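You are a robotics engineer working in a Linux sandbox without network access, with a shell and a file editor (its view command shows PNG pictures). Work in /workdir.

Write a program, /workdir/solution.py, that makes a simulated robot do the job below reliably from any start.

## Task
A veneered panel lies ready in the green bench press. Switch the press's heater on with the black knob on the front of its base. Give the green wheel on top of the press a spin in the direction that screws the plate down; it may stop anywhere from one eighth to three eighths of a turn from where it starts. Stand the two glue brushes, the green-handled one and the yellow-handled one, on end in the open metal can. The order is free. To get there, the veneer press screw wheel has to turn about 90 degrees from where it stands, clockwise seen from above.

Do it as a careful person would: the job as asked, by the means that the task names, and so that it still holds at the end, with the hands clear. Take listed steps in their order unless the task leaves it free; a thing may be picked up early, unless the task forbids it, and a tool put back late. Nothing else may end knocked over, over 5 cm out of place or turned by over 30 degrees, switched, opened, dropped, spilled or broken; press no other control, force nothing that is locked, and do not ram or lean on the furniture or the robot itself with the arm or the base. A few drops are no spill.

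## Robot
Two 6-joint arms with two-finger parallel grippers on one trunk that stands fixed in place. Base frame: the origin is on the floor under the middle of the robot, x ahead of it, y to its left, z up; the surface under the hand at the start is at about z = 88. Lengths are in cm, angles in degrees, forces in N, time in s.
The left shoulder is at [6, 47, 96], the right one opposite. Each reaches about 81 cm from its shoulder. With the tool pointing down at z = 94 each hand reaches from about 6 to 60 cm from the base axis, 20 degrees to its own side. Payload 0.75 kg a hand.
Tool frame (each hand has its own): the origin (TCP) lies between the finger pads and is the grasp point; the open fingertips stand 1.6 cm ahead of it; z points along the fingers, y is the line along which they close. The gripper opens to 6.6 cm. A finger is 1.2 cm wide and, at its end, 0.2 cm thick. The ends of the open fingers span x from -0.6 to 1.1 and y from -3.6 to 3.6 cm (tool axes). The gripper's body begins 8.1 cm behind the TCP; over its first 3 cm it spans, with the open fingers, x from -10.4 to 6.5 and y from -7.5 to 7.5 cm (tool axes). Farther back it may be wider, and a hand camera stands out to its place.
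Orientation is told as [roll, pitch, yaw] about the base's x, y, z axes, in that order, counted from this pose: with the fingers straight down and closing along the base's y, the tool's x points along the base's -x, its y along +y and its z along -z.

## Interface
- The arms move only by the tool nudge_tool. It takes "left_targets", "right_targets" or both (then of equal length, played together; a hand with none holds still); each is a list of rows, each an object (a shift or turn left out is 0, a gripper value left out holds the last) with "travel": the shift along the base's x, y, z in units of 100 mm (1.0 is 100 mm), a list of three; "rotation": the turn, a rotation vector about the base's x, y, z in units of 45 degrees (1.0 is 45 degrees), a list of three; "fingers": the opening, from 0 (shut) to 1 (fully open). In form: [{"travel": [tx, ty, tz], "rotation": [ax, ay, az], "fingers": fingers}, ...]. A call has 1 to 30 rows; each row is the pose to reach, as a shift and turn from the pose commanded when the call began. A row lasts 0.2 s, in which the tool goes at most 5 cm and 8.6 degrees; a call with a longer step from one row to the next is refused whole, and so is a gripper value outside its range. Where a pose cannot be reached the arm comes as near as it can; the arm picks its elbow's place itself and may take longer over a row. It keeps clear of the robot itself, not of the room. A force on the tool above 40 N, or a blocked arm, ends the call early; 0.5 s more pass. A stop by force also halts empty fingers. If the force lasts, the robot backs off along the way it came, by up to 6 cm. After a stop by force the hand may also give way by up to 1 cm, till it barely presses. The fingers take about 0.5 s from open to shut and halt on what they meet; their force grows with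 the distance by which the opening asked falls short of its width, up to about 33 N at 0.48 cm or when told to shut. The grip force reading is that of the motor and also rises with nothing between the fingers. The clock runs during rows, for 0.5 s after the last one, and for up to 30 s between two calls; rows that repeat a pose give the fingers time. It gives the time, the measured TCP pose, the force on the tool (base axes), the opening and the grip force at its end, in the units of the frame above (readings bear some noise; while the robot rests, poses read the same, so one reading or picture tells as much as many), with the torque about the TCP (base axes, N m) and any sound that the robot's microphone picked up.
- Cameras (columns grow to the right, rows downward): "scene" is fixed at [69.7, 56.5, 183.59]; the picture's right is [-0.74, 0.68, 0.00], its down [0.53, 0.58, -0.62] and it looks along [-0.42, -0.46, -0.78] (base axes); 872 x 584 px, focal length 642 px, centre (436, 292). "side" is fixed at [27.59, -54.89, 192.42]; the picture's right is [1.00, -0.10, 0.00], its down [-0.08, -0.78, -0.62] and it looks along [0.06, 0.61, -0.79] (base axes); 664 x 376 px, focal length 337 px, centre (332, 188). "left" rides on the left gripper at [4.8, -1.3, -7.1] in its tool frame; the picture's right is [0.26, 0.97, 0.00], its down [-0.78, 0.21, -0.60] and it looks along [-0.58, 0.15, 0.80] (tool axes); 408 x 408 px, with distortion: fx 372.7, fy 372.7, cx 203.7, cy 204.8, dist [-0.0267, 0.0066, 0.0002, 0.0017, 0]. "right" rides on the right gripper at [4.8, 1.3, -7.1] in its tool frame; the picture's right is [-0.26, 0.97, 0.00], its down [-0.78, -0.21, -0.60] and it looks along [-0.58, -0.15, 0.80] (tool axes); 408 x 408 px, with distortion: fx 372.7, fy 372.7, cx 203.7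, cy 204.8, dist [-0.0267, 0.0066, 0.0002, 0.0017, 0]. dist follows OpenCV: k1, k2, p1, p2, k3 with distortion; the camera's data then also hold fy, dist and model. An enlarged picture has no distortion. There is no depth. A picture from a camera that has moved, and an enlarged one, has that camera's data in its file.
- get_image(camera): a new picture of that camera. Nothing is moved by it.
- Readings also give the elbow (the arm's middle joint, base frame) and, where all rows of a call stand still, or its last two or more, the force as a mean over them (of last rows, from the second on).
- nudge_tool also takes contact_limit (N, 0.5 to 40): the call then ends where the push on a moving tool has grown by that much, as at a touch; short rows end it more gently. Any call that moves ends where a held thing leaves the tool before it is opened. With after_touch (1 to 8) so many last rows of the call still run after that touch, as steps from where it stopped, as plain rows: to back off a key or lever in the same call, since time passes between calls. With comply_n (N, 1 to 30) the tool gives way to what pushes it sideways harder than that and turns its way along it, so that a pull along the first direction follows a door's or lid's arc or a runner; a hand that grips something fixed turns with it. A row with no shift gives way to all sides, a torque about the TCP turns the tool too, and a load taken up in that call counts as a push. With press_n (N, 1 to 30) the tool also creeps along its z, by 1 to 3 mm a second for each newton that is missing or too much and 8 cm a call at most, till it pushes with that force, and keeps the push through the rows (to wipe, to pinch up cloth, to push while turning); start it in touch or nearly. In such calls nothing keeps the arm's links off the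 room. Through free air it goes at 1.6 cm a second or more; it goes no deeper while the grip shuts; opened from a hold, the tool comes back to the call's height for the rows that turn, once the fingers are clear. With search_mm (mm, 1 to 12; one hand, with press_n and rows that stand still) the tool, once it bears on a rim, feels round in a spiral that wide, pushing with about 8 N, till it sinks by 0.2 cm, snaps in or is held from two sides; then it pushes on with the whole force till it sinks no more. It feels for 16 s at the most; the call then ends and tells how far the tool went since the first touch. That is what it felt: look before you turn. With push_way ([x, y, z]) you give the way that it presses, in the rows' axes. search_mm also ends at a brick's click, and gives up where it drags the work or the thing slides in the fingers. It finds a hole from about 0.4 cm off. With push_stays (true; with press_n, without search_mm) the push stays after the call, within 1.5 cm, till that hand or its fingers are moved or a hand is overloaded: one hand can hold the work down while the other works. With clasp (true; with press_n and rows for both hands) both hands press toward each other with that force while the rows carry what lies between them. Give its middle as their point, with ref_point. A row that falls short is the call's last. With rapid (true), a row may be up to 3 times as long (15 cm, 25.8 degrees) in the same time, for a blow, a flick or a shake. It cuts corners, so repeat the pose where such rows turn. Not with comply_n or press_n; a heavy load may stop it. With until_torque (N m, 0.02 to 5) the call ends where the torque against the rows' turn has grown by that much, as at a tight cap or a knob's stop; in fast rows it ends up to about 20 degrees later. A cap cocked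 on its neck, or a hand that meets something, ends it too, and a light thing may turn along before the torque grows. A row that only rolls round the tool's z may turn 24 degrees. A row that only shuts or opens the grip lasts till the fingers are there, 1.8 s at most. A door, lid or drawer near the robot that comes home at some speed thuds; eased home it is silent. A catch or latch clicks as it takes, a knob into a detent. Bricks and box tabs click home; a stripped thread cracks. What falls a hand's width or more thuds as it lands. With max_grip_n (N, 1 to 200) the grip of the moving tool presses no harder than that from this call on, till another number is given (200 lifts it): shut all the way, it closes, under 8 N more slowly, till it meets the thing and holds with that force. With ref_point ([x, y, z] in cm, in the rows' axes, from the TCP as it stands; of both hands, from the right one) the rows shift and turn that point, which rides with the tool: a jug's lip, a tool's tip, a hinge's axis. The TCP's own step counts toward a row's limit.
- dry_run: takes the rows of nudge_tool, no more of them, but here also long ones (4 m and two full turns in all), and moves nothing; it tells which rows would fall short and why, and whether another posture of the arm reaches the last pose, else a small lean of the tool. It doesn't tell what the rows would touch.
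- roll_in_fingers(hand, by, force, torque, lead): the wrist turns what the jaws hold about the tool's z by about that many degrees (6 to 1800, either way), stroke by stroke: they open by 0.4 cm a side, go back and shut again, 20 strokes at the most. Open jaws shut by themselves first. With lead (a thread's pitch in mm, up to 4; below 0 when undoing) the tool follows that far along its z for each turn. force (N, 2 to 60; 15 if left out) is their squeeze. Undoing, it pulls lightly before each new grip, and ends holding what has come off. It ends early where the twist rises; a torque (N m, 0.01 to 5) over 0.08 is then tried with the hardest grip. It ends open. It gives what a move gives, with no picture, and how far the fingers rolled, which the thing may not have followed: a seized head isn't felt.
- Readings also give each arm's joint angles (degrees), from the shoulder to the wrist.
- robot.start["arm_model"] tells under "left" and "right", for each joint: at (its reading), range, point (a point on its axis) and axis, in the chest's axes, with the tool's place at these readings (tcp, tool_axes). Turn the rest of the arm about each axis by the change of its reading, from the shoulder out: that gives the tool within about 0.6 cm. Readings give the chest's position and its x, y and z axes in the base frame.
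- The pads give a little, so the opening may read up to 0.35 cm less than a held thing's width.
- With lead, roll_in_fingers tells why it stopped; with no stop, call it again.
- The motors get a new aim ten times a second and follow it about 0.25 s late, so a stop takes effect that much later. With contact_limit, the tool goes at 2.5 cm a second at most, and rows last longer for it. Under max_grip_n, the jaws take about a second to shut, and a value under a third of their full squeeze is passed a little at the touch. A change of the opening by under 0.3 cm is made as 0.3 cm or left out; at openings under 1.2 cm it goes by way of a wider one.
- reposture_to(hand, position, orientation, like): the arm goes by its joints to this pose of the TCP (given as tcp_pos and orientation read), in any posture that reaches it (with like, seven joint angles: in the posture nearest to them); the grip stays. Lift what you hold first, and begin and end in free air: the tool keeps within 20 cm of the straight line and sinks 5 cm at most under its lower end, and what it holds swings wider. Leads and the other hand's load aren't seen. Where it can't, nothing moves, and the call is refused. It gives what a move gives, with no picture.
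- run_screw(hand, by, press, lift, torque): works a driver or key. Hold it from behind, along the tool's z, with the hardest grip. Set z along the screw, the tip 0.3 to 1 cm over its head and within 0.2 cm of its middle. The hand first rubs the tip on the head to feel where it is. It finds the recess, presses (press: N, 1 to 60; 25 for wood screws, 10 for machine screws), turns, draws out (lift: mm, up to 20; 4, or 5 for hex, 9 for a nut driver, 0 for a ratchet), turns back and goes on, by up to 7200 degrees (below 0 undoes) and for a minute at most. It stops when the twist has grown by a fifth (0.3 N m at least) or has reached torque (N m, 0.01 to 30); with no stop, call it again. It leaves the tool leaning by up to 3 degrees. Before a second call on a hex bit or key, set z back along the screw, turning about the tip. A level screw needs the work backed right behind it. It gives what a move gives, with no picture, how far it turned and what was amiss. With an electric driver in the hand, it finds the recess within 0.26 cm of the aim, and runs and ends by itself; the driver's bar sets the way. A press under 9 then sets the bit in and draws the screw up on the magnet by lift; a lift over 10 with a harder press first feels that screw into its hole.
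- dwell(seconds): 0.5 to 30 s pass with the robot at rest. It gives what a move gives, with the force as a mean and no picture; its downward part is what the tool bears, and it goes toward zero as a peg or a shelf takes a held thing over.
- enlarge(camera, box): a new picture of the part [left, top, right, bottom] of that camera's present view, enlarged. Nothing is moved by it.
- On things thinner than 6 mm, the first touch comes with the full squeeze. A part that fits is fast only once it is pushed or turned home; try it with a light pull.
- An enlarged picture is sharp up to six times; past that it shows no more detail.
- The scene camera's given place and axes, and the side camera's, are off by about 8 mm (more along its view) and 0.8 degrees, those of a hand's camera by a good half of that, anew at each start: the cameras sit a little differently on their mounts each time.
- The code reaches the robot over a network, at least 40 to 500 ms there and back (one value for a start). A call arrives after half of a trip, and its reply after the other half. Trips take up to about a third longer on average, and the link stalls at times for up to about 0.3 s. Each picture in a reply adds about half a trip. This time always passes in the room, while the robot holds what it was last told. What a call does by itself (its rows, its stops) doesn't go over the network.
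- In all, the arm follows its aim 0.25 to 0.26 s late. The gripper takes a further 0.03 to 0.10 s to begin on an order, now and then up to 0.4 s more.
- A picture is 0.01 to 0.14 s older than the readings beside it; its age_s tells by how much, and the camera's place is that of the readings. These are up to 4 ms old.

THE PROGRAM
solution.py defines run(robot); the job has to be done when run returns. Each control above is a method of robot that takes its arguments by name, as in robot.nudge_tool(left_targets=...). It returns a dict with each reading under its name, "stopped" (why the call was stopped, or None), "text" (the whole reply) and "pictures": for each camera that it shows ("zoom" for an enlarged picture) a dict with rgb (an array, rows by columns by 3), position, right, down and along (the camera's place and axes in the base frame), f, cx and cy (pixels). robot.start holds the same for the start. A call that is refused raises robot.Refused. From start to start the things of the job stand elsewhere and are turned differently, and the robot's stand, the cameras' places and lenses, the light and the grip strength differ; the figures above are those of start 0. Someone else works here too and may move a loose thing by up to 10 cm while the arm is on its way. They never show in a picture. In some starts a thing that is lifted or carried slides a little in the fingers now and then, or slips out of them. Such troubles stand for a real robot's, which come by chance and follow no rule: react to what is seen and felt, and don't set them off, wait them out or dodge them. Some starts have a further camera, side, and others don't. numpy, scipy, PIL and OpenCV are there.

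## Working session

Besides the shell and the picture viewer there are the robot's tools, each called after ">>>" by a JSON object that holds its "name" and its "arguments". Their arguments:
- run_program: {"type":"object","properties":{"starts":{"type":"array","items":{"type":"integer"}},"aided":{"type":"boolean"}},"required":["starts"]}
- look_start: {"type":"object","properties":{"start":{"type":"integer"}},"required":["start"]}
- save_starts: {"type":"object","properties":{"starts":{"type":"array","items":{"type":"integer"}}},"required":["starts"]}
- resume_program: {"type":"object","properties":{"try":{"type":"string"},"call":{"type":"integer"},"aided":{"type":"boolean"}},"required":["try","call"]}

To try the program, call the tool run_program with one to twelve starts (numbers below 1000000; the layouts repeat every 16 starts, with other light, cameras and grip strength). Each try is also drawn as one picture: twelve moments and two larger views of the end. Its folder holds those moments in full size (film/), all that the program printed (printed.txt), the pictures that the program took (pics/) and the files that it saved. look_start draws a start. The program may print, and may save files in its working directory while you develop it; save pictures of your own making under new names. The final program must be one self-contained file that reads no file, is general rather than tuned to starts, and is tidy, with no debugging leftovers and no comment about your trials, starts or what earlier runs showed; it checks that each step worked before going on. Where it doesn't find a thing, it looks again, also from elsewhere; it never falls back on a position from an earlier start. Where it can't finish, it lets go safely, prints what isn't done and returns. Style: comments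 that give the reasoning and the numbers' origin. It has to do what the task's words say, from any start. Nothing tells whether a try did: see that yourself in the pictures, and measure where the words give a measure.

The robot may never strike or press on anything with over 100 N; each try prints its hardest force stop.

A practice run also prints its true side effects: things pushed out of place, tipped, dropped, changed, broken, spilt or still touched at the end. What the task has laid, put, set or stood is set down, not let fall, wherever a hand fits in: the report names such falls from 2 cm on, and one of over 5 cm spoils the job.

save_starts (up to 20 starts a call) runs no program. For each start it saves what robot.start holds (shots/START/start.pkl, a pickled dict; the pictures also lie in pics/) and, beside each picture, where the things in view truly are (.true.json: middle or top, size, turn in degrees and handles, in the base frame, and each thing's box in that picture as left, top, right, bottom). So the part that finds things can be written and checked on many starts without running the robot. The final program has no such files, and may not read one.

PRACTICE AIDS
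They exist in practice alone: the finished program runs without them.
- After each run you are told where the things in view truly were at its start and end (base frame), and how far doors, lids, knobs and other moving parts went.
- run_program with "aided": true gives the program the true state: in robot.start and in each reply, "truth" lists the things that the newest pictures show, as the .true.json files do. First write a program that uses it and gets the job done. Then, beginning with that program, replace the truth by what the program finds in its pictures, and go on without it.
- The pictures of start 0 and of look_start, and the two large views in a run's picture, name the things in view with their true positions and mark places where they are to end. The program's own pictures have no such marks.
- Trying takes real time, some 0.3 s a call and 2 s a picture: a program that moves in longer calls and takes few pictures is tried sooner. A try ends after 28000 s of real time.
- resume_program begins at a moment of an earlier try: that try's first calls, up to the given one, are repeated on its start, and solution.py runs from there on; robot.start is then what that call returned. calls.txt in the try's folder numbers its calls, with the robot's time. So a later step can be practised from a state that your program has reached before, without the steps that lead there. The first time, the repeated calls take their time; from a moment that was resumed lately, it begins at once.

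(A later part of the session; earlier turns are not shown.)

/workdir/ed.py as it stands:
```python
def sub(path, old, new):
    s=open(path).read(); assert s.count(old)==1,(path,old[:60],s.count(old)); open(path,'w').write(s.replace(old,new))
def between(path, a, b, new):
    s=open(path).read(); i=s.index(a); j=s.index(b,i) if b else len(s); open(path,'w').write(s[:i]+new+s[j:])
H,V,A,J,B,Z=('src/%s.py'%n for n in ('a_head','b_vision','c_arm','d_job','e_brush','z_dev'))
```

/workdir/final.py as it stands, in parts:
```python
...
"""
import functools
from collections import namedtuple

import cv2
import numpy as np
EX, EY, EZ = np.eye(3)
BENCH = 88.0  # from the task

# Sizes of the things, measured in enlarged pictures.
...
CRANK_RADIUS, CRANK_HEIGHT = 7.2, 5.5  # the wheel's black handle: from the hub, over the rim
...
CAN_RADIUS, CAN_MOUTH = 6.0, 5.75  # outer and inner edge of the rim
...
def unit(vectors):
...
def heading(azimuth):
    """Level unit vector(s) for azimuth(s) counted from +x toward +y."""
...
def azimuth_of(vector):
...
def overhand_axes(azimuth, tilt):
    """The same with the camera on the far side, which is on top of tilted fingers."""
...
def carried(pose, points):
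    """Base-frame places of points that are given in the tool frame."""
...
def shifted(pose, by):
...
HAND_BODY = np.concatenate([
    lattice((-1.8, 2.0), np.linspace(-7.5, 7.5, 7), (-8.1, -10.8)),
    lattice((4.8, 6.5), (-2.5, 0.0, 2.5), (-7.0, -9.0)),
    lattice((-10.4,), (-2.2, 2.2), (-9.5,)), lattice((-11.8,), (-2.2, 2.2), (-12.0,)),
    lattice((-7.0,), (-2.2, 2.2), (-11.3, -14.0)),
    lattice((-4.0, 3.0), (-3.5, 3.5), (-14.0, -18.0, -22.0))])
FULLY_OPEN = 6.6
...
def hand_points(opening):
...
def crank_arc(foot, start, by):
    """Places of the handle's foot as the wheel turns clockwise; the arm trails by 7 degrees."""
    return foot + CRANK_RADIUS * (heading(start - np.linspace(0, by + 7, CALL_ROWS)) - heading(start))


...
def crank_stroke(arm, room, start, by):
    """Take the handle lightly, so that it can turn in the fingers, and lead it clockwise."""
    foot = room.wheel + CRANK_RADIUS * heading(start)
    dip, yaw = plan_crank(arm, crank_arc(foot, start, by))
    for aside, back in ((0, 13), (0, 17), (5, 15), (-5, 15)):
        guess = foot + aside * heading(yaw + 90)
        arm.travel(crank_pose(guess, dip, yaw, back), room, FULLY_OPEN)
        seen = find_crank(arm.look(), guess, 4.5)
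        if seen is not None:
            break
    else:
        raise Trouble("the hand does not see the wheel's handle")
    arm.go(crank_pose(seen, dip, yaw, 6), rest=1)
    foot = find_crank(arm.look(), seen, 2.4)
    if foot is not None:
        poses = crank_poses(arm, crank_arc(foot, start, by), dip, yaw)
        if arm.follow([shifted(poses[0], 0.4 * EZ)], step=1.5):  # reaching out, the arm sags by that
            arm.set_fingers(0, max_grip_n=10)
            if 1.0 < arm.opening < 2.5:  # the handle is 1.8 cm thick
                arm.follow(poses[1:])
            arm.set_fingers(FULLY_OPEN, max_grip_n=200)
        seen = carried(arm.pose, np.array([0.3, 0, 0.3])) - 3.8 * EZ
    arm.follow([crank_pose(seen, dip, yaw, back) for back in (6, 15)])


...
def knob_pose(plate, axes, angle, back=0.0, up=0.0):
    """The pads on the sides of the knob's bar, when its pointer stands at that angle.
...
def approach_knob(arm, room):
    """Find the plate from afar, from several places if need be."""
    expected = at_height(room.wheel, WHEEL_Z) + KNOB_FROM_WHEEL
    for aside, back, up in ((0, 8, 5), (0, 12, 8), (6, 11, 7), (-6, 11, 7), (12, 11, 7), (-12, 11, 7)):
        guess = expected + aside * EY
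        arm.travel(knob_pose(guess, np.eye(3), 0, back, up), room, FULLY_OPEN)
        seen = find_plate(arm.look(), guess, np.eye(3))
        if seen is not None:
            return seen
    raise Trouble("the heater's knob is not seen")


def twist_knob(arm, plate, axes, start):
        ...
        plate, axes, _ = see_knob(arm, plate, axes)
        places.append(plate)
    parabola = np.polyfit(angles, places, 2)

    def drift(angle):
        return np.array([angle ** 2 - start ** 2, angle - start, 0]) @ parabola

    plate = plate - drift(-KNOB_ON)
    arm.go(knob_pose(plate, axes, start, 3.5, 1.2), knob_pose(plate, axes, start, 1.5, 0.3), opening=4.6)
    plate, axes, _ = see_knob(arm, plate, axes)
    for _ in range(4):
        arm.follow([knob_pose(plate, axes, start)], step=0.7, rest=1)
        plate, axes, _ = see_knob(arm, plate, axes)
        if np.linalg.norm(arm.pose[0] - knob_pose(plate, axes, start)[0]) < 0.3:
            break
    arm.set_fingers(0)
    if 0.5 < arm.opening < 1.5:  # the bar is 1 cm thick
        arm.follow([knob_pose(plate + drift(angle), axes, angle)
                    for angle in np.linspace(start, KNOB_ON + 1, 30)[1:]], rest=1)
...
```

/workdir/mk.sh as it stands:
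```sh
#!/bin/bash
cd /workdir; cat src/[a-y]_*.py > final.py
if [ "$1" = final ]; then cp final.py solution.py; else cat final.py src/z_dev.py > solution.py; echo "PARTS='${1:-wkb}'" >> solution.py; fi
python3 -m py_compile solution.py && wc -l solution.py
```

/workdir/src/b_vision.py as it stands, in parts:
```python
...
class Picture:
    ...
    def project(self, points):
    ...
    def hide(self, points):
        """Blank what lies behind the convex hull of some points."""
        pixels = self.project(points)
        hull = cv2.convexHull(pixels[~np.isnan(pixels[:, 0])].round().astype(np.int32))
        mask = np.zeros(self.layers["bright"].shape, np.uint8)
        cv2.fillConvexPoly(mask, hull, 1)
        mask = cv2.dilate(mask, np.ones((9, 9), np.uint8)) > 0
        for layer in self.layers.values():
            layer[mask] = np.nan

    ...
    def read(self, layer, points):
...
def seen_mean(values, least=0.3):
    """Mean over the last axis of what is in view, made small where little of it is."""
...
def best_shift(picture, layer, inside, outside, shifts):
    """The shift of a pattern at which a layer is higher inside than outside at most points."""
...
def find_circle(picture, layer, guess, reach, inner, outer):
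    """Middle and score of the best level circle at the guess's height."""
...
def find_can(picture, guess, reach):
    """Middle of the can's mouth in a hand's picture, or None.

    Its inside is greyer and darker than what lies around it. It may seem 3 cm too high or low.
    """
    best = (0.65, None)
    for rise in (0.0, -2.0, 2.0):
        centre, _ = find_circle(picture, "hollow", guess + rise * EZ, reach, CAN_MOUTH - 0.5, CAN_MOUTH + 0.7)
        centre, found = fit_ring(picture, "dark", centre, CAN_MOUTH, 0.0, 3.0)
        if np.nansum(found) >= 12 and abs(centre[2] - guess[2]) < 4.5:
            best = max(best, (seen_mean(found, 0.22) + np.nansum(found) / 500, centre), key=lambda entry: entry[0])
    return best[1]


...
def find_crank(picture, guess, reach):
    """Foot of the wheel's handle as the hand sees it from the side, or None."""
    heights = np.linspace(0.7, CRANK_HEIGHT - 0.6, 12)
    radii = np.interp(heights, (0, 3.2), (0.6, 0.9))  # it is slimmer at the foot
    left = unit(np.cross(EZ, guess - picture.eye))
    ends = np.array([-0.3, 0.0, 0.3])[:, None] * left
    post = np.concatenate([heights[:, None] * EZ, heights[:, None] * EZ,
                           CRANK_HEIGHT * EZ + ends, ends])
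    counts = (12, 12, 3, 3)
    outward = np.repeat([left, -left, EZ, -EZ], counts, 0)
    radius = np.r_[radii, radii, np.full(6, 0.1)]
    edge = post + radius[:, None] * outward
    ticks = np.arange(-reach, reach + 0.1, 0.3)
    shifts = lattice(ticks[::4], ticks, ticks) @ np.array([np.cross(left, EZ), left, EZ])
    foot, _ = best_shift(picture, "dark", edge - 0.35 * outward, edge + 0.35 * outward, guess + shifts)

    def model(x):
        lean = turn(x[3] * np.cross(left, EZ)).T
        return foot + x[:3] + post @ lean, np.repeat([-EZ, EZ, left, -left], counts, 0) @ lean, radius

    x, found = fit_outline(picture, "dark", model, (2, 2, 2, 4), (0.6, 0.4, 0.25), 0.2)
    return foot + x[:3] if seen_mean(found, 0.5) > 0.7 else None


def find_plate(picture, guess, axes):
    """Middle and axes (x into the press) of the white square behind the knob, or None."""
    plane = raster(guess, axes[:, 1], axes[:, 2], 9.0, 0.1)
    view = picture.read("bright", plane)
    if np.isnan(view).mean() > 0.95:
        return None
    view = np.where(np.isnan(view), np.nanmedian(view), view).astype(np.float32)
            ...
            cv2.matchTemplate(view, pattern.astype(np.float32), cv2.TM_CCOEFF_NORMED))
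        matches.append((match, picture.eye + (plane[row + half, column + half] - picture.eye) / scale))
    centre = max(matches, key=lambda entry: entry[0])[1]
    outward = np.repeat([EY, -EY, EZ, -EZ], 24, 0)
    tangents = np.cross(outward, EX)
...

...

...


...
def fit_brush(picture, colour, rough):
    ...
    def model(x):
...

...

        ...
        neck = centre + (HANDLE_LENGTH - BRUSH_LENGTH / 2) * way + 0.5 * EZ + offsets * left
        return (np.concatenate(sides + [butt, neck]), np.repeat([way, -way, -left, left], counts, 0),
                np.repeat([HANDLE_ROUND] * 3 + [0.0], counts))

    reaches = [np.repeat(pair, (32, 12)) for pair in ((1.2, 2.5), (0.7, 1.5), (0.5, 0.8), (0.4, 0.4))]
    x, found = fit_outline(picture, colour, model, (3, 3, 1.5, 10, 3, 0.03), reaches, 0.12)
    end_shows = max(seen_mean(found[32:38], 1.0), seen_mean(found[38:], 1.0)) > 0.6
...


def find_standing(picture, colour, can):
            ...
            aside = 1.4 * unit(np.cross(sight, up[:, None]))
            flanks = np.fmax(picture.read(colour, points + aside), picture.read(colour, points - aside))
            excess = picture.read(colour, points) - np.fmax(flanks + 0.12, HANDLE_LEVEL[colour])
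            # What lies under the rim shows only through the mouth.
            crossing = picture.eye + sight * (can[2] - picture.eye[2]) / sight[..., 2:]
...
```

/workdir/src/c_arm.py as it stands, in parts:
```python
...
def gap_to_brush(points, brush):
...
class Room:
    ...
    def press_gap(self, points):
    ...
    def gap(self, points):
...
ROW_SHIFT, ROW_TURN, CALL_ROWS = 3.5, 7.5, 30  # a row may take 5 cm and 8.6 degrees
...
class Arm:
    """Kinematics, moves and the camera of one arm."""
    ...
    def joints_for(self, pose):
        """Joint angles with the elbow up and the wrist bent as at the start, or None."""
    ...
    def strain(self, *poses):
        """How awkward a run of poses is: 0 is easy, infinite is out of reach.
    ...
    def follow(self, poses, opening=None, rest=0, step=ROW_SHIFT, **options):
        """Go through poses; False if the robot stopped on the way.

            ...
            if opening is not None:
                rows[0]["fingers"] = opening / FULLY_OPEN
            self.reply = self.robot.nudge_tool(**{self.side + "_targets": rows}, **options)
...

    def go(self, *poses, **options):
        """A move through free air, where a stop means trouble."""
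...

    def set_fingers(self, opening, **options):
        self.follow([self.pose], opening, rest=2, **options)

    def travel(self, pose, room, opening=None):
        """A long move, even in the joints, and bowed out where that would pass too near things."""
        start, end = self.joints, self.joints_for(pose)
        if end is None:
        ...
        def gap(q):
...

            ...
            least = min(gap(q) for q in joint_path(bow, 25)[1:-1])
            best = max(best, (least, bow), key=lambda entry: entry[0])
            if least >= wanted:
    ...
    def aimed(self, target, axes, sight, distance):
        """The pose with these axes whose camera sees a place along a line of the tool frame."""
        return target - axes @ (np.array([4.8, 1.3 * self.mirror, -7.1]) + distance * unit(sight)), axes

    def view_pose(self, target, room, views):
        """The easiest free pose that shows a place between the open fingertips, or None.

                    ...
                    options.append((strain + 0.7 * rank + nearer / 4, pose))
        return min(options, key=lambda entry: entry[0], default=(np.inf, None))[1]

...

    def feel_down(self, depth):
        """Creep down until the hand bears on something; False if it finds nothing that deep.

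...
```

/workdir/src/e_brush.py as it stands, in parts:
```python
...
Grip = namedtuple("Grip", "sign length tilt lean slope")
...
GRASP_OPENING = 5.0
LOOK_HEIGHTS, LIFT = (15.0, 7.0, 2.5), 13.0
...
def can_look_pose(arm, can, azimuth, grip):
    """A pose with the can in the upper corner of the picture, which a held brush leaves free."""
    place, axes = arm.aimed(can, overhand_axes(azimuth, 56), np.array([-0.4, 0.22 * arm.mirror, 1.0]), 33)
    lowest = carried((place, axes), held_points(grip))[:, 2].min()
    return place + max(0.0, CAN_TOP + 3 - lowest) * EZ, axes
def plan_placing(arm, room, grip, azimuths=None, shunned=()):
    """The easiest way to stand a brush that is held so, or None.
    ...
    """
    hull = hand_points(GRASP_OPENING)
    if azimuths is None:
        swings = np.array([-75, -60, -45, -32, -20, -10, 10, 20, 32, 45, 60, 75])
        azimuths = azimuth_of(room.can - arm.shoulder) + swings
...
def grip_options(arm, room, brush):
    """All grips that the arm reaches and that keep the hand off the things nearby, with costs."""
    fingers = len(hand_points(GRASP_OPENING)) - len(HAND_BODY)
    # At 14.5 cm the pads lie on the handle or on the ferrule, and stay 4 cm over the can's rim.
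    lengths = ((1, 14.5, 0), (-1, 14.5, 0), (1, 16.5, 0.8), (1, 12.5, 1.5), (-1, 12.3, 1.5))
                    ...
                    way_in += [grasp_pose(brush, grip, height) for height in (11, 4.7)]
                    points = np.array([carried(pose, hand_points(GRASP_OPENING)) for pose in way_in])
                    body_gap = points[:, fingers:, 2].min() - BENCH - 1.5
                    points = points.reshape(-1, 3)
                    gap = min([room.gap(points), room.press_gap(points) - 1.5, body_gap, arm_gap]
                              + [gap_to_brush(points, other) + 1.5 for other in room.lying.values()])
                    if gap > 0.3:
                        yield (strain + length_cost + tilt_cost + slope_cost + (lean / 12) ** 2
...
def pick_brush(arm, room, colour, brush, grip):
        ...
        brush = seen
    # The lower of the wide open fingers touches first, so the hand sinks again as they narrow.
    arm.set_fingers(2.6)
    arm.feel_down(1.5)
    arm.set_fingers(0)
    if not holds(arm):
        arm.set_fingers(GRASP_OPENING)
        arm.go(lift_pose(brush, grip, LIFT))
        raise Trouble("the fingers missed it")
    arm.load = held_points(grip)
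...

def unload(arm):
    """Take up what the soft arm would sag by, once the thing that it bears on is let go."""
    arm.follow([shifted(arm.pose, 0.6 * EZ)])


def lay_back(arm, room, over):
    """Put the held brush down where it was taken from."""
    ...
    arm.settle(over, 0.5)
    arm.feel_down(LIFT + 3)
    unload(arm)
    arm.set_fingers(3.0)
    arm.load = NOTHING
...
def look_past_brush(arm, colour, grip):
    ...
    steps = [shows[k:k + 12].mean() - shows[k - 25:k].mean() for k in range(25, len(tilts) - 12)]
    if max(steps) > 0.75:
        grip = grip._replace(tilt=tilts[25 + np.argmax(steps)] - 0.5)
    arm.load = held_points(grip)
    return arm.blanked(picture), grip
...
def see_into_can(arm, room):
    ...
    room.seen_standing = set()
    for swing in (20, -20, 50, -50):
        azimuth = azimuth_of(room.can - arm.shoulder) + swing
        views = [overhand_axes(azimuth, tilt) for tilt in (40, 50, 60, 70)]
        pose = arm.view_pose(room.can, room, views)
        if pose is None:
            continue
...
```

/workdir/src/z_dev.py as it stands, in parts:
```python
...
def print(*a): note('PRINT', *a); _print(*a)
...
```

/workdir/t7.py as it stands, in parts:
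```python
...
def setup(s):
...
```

```bash
cd /workdir && cp -r src src_018 && python3 - <<'E'
exec(open('ed.py').read())
sub(A,'rows[0]["fingers"] = opening / FULLY_OPEN','rows[0]["fingers"] = min(1.0, opening / FULLY_OPEN)')
sub(A,'''    def set_fingers(self, opening, **options):
        self.follow([self.pose], opening, rest=2, **options)
''','''    def set_fingers(self, opening, **options):
        """A stop on force halts empty fingers part way, which would pass for a grip: ask again."""
        for _ in range(3):
            if self.follow([self.pose], opening, rest=2, **options):
                return
''')
sub(V,'''        pixels = self.project(points)
        hull = cv2.convexHull(pixels[~np.isnan(pixels[:, 0])].round().astype(np.int32))
        mask = np.zeros(self.layers["bright"].shape, np.uint8)
        cv2.fillConvexPoly(mask, hull, 1)
''','''        pixels = self.project(points)
        pixels = pixels[~np.isnan(pixels[:, 0])].round().astype(np.int32)
        if not len(pixels):
            return
        mask = np.zeros(self.layers["bright"].shape, np.uint8)
        cv2.fillConvexPoly(mask, cv2.convexHull(pixels), 1)
''')
# unload before the fingers slide over the bench
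sub(B,'''def unload(arm):
    """Take up what the soft arm would sag by, once the thing that it bears on is let go."""
    arm.follow([shifted(arm.pose, 0.6 * EZ)])


''','')
sub(A,'''    def feel_down(self, depth):''','''    def unload(self, newtons):
        """Ease a push downward. The arm yields 1 mm a newton, and its friction keeps it in place."""
        self.follow([shifted(self.pose, 0.1 * newtons * EZ)])

    def feel_down(self, depth):''')
sub(B,'''    # The lower of the wide open fingers touches first, so the hand sinks again as they narrow.
    arm.set_fingers(2.6)
    arm.feel_down(1.5)
    arm.set_fingers(0)
''','''    # The lower of the wide open fingers touches first, so the hand sinks again as they narrow.
    # Pressed on the wood in full, the tips could stick there as they slide.
    arm.unload(3)
    arm.set_fingers(2.6)
    arm.feel_down(1.5)
    arm.unload(3)
    arm.set_fingers(0)
''')
sub(B,'''    arm.feel_down(LIFT + 3)
    unload(arm)
''','''    arm.feel_down(LIFT + 3)
    arm.unload(6)
''')
sub(B,'''    unload(arm)
    place, axes = arm.pose
''','''    arm.unload(6)  # or the hand would sag onto the rim once it no longer bears on the brush
    place, axes = arm.pose
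''')
sub(B,'''    if max(steps) > 0.75:
        grip = grip._replace(tilt=tilts[25 + np.argmax(steps)] - 0.5)
''','''    tilt = tilts[25 + np.argmax(steps)] - 0.5
    # The ferrule's edge is only 8 cm away, and tells the angle less finely than the far butt.
    if max(steps) > 0.75 and abs(tilt - grip.tilt) > (7 if grip.sign > 0 else 0):
        grip = grip._replace(tilt=tilt)
''')
sub(B,'''    for swing in (20, -20, 50, -50):
        azimuth = azimuth_of(room.can - arm.shoulder) + swing
        views = [overhand_axes(azimuth, tilt) for tilt in (40, 50, 60, 70)]
        pose = arm.view_pose(room.can, room, views)
''','''    overhand, underhand = (overhand_axes, (40, 50, 60, 70)), (tool_axes, (0, 10, 20))
    for swing, (axes, tilts) in ((20, overhand), (0, underhand), (50, overhand), (-30, underhand)):
        azimuth = azimuth_of(room.can - arm.shoulder) + swing
        pose = arm.view_pose(room.can, room, [axes(azimuth, tilt) for tilt in tilts])
''')
E
grep -n "unload" src/*.py; ./mk.sh wkb; sed -n 1,40p t18.py
```

```text
src/c_arm.py:281:    def unload(self, newtons):
src/e_brush.py:236:    arm.unload(3)
src/e_brush.py:239:    arm.unload(3)
src/e_brush.py:256:    arm.unload(6)
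src/e_brush.py:322:    arm.unload(6)  # or the hand would sag onto the rim once it no longer bears on the brush
1563 solution.py
exec(open('t7.py').read().split("if __name__")[0])
from multiprocessing import Pool
def one(a):
    s,k=a
    R,room,T=setup(s); arms={h:Arm(R,h) for h in ('right',)}; rng=np.random.default_rng(s*100+k); o='%2d/%d'%(s,k)
    edge=room.wheel[0]-43
    if k:
        for _ in range(200):
            d=heading(rng.uniform(0,360))*rng.uniform(5,10); w=rng.integers(3); L=dict(room.lying); can=room.can
            if w==2: can=can+d
            else: c=('green','yellow')[w]; L[c]=Brush(L[c].centre+d,turn(EZ*rng.uniform(-20,20))@L[c].way)
            P=[brush_points(b) for b in L.values()]
            if can[0]-6<edge or room.press_gap((can-9*EZ)[None])<7: continue
            if any(p[:,0].min()<edge or gap_to_cylinder(p,can,6,0,99)<1.5 or room.press_gap(p)<2 for p in P) or gap_to_brush(P[0],L['yellow'])<1.5: continue
            room.lying,room.can=L,can; o+=' moved %s'%'gyc'[w]; break
    bad=False
    for c in ('green','yellow'):
        b=room.lying.pop(c); t=time.time()
        for h,arm in arms.items():
            g=plan_grip(arm,room,b)
            if g is not None: break
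        if g is None: o+=' NONE %s %s can %s'%(b.centre,b.way,room.can); bad=True; room.lying[c]=b; continue
        p=plan_placing(arm,room,g); room.standing[c]=p.brush; bad|=h=='left'
        o+=' | %s %d %.1f t%d l%d s%.1f place %.1f az%.0f side%.0f %.0fs'%(h[0],*g,p.cost,p.azimuth,wrap(azimuth_of(p.brush.centre-room.can)-p.azimuth),time.time()-t)
    return o,bad or (k==0 and s%4==0)
with Pool() as P:
    R=P.map(one,[(s,k) for k in range(8) for s in range(16)])
for o,b in R:
    if b: print(o)
```

```bash
cd /workdir && cat > t23.py <<'E'
exec(open('t7.py').read().split("if __name__")[0])
for s in range(16):
    R,room,T=setup(s); arm=Arm(R,'right'); o='%2d can %s '%(s,room.can[:2].round())
    for c in ('green','yellow'):
        b=room.lying.pop(c); g=Grip(-1,14.5,30,0,0); p=plan_placing(arm,room,g); room.standing[c]=p.brush
    overhand, underhand = (overhand_axes, (40, 50, 60, 70)), (tool_axes, (0, 10, 20))
    for swing,(axes,tilts) in ((20, overhand), (0, underhand), (50, overhand), (-30, underhand),(-20,overhand)):
        az=azimuth_of(room.can-arm.shoulder)+swing
        pose=arm.view_pose(room.can,room,[axes(az,t) for t in tilts])
        o+=' | -' if pose is None else ' | %.1f %s'%(arm.strain(pose),arm.joints_for(pose)[3:].round().astype(int))
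    print(o)
E
python3 t23.py
```

```text
 0 can [45. -8.]  | 0.0 [ 32  74 141] | 0.4 [ -1 112   6] | 0.0 [71 96 98] | 0.0 [-17 102  52] | 0.0 [ -25   68 -150]
 1 can [48.  0.]  | 0.0 [ 43  61 130] | 0.0 [-2 92  6] | 0.6 [69 84 99] | - | 0.1 [ -22   71 -153]
 2 can [47. -1.]  | 0.0 [ 44  61 129] | 0.0 [-2 92  6] | 1.0 [ 69  89 102] | 1.8 [-16 104  44] | 0.0 [ -23   70 -153]
 3 can [34. -4.]  | 0.0 [ 34  75 138] | 0.0 [ -1 110   7] | 0.1 [ 61  99 107] | 0.0 [-18 100  56] | 0.4 [ -16   85 -159]
 4 can [36. -8.]  | 0.4 [ 23  90 150] | 0.0 [ -1 109   7] | 0.0 [ 61 100 104] | 0.0 [-18 100  57] | 0.3 [ -16   84 -158]
 5 can [43.  2.]  | 0.0 [ 44  61 128] | 0.0 [-2 91  6] | 0.8 [ 69  89 101] | 2.1 [-17 109  46] | 0.0 [ -23   70 -152]
 6 can [ 48. -13.]  | 0.0 [ 32  74 140] | 0.0 [ -1 111   6] | 0.0 [71 97 96] | 0.0 [-17 101  53] | 0.0 [ -25   68 -149]
 7 can [43. -2.]  | 0.0 [ 30  75 143] | 0.0 [-2 90  7] | 0.6 [ 71  95 102] | 0.6 [-17 104  49] | 0.0 [ -24   69 -151]
 8 can [ 44. -15.]  | 0.7 [ 23  90 150] | 0.0 [ -1 109   7] | 0.0 [ 61  99 105] | 0.0 [-18 100  57] | 0.3 [ -16   84 -158]
 9 can [41. -9.]  | 0.0 [ 34  75 138] | 0.0 [ -1 110   7] | 0.3 [ 61  99 107] | 0.0 [-18 101  55] | 0.4 [ -16   85 -159]
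10 can [ 54. -11.]  | 0.3 [ 30  76 145] | 0.0 [-2 91  6] | 0.0 [70 89 98] | 1.1 [-17 106  48] | 0.0 [ -23   69 -152]
11 can [44.  5.]  | 0.0 [ 42  61 131] | 0.0 [-2 93  6] | 1.1 [ 69  84 101] | - | 0.4 [ -22   72 -154]
12 can [ 40. -10.]  | 0.0 [ 34  75 137] | 0.0 [ -1 109   7] | 0.0 [ 61  99 106] | 0.0 [-18 100  56] | 0.4 [ -16   85 -159]
13 can [43. -4.]  | 0.0 [ 31  75 142] | 0.0 [-3 90  7] | 0.1 [ 71  95 100] | 0.1 [-17 103  50] | 0.0 [ -24   68 -150]
14 can [38.  4.]  | 0.6 [ 30  77 145] | 0.0 [-2 91  6] | 0.3 [70 89 99] | 1.5 [-17 107  47] | 0.0 [ -23   69 -152]
15 can [ 34. -10.]  | 0.0 [ 24  89 148] | 0.0 [ -2 109   8] | 0.0 [ 62 101 102] | 0.3 [ -9 115  50] | 0.3 [ -16   84 -158]
```

```bash
cd /workdir && awk 'length>100 {print FILENAME":"FNR": "length}' src/[a-e]*.py; python3 -m pyflakes final.py 2>&1 | head; python3 - <<'E'
import re,ast
s=open('/workdir/final.py').read()
t=ast.parse(s)
names=set()
for n in ast.walk(t):
    if isinstance(n,(ast.FunctionDef,ast.ClassDef)): names.add(n.name)
for n in t.body:
    if isinstance(n,ast.Assign):
        for x in ast.walk(n.targets[0]):
            if isinstance(x,ast.Name): names.add(x.id)
for n in sorted(names):
    if len(re.findall(r'\b%s\b'%n,s))<2: print('unused',n)
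E
```

```text
src/b_vision.py:176: 110
src/b_vision.py:179: 115
src/b_vision.py:224: 103
src/b_vision.py:228: 102
src/b_vision.py:248: 103
src/b_vision.py:357: 101
src/b_vision.py:360: 102
src/b_vision.py:382: 104
src/c_arm.py:248: 104
src/c_arm.py:282: 101
src/d_job.py:77: 102
src/d_job.py:118: 101
src/d_job.py:160: 103
src/d_job.py:184: 105
src/e_brush.py:40: 106
src/e_brush.py:118: 101
src/e_brush.py:122: 101
python3.13: No module named pyflakes
```

```bash
cd /workdir && python3 - <<'E'
exec(open('ed.py').read())
sub(V,'''        centre, _ = find_circle(picture, "hollow", guess + rise * EZ, reach, CAN_MOUTH - 0.5, CAN_MOUTH + 0.7)
''','''        centre, _ = find_circle(picture, "hollow", guess + rise * EZ, reach,
                                CAN_MOUTH - 0.5, CAN_MOUTH + 0.7)
''')
sub(V,'''            best = max(best, (seen_mean(found, 0.22) + np.nansum(found) / 500, centre), key=lambda entry: entry[0])
''','''            score = seen_mean(found, 0.22) + np.nansum(found) / 500
            best = max(best, (score, centre), key=RATING)
''')
sub(V,'''    foot, _ = best_shift(picture, "dark", edge - 0.35 * outward, edge + 0.35 * outward, guess + shifts)
''','''    foot, _ = best_shift(picture, "dark", edge - 0.35 * outward, edge + 0.35 * outward,
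                         guess + shifts)
    tangents = np.repeat([-EZ, EZ, left, -left], counts, 0)
''')
sub(V,'''        return foot + x[:3] + post @ lean, np.repeat([-EZ, EZ, left, -left], counts, 0) @ lean, radius
''','''        return foot + x[:3] + post @ lean, tangents @ lean, radius
''')
sub(V,'''        matches.append((match, picture.eye + (plane[row + half, column + half] - picture.eye) / scale))
    centre = max(matches, key=lambda entry: entry[0])[1]
''','''        sight = plane[row + half, column + half] - picture.eye
        matches.append((match, picture.eye + sight / scale))
    centre = max(matches, key=RATING)[1]
''')
sub(V,'''        return (np.concatenate(sides + [butt, neck]), np.repeat([way, -way, -left, left], counts, 0),
''','''        return (np.concatenate(sides + [butt, neck]),
                np.repeat([way, -way, -left, left], counts, 0),
''')
sub(V,'''    reaches = [np.repeat(pair, (32, 12)) for pair in ((1.2, 2.5), (0.7, 1.5), (0.5, 0.8), (0.4, 0.4))]
''','''    reaches = [np.repeat(sides_and_ends, (32, 12))
               for sides_and_ends in ((1.2, 2.5), (0.7, 1.5), (0.5, 0.8), (0.4, 0.4))]
''')
sub(V,'''            flanks = np.fmax(picture.read(colour, points + aside), picture.read(colour, points - aside))
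''','''            flanks = np.fmax(picture.read(colour, points + aside),
                             picture.read(colour, points - aside))
''')
sub(A,'''        return target - axes @ (np.array([4.8, 1.3 * self.mirror, -7.1]) + distance * unit(sight)), axes
''','''        camera = np.array([4.8, 1.3 * self.mirror, -7.1])  # from the task
        return target - axes @ (camera + distance * unit(sight)), axes
''')
sub(A,'''"""Ease a push downward. The arm yields 1 mm a newton, and its friction keeps it in place."""''','''"""Ease a downward push. The arm yields 1 mm a newton; its friction keeps it in place."""''')
sub(A,'best = max(best, (least, bow), key=lambda entry: entry[0])','best = max(best, (least, bow), key=RATING)')
sub(A,'return min(options, key=lambda entry: entry[0], default=(np.inf, None))[1]','return min(options, key=RATING, default=(np.inf, None))[1]')
sub(J,'''    return foot + CRANK_RADIUS * (heading(start - np.linspace(0, by + 7, CALL_ROWS)) - heading(start))
''','''    azimuths = start - np.linspace(0, by + 7, CALL_ROWS)
    return foot + CRANK_RADIUS * (heading(azimuths) - heading(start))
''')
sub(J,'''step=1.5):  # reaching out, the arm sags by that''','''step=1.5):  # the arm sags by that much''')
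sub(J,'''    for aside, back, up in ((0, 8, 5), (0, 12, 8), (6, 11, 7), (-6, 11, 7), (12, 11, 7), (-12, 11, 7)):
''','''    for aside, back, up in [(0, 8, 5), (0, 12, 8)] + [(aside, 11, 7) for aside in (6, -6, 12, -12)]:
''')
sub(J,'''    arm.go(knob_pose(plate, axes, start, 3.5, 1.2), knob_pose(plate, axes, start, 1.5, 0.3), opening=4.6)
''','''    arm.go(knob_pose(plate, axes, start, 3.5, 1.2), knob_pose(plate, axes, start, 1.5, 0.3),
           opening=4.6)
''')
sub(B,'''    place, axes = arm.aimed(can, overhand_axes(azimuth, 56), np.array([-0.4, 0.22 * arm.mirror, 1.0]), 33)
''','''    sight = np.array([-0.4, 0.22 * arm.mirror, 1.0])
    place, axes = arm.aimed(can, overhand_axes(azimuth, 56), sight, 33)
''')
sub(B,'''                    points = np.array([carried(pose, hand_points(GRASP_OPENING)) for pose in way_in])
''','''                    points = np.array([carried(pose, hull) for pose in way_in])
''')
sub(B,'''    fingers = len(hand_points(GRASP_OPENING)) - len(HAND_BODY)
''','''    hull = hand_points(GRASP_OPENING)
    fingers = len(hull) - len(HAND_BODY)
''')
sub(B,'''                    gap = min([room.gap(points), room.press_gap(points) - 1.5, body_gap, arm_gap]
                              + [gap_to_brush(points, other) + 1.5 for other in room.lying.values()])
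''','''                    gap = min(room.gap(points), room.press_gap(points) - 1.5, body_gap, arm_gap,
                              *(gap_to_brush(points, other) + 1.5 for other in room.lying.values()))
''')
sub(H,'''import functools
from collections import namedtuple
''','''import functools
import operator
from collections import namedtuple
''')
sub(H,'''BENCH = 88.0  # from the task
''','''RATING = operator.itemgetter(0)  # candidates are kept as (score or cost, thing)
BENCH = 88.0  # from the task
''')
E
grep -n "lambda" src/[a-e]*.py; awk 'length>100 {print FILENAME":"FNR": "length}' src/[a-e]*.py; ./mk.sh wkb
```

```text
src/d_job.py:21:    best, best_score = max(findings, key=lambda entry: entry[1])
src/e_brush.py:97:    return min(options, key=lambda placing: placing.cost, default=None)
src/e_brush.py:187:    for rough, score in sorted(hints, key=lambda hint: -hint[1]):
1578 solution.py
```

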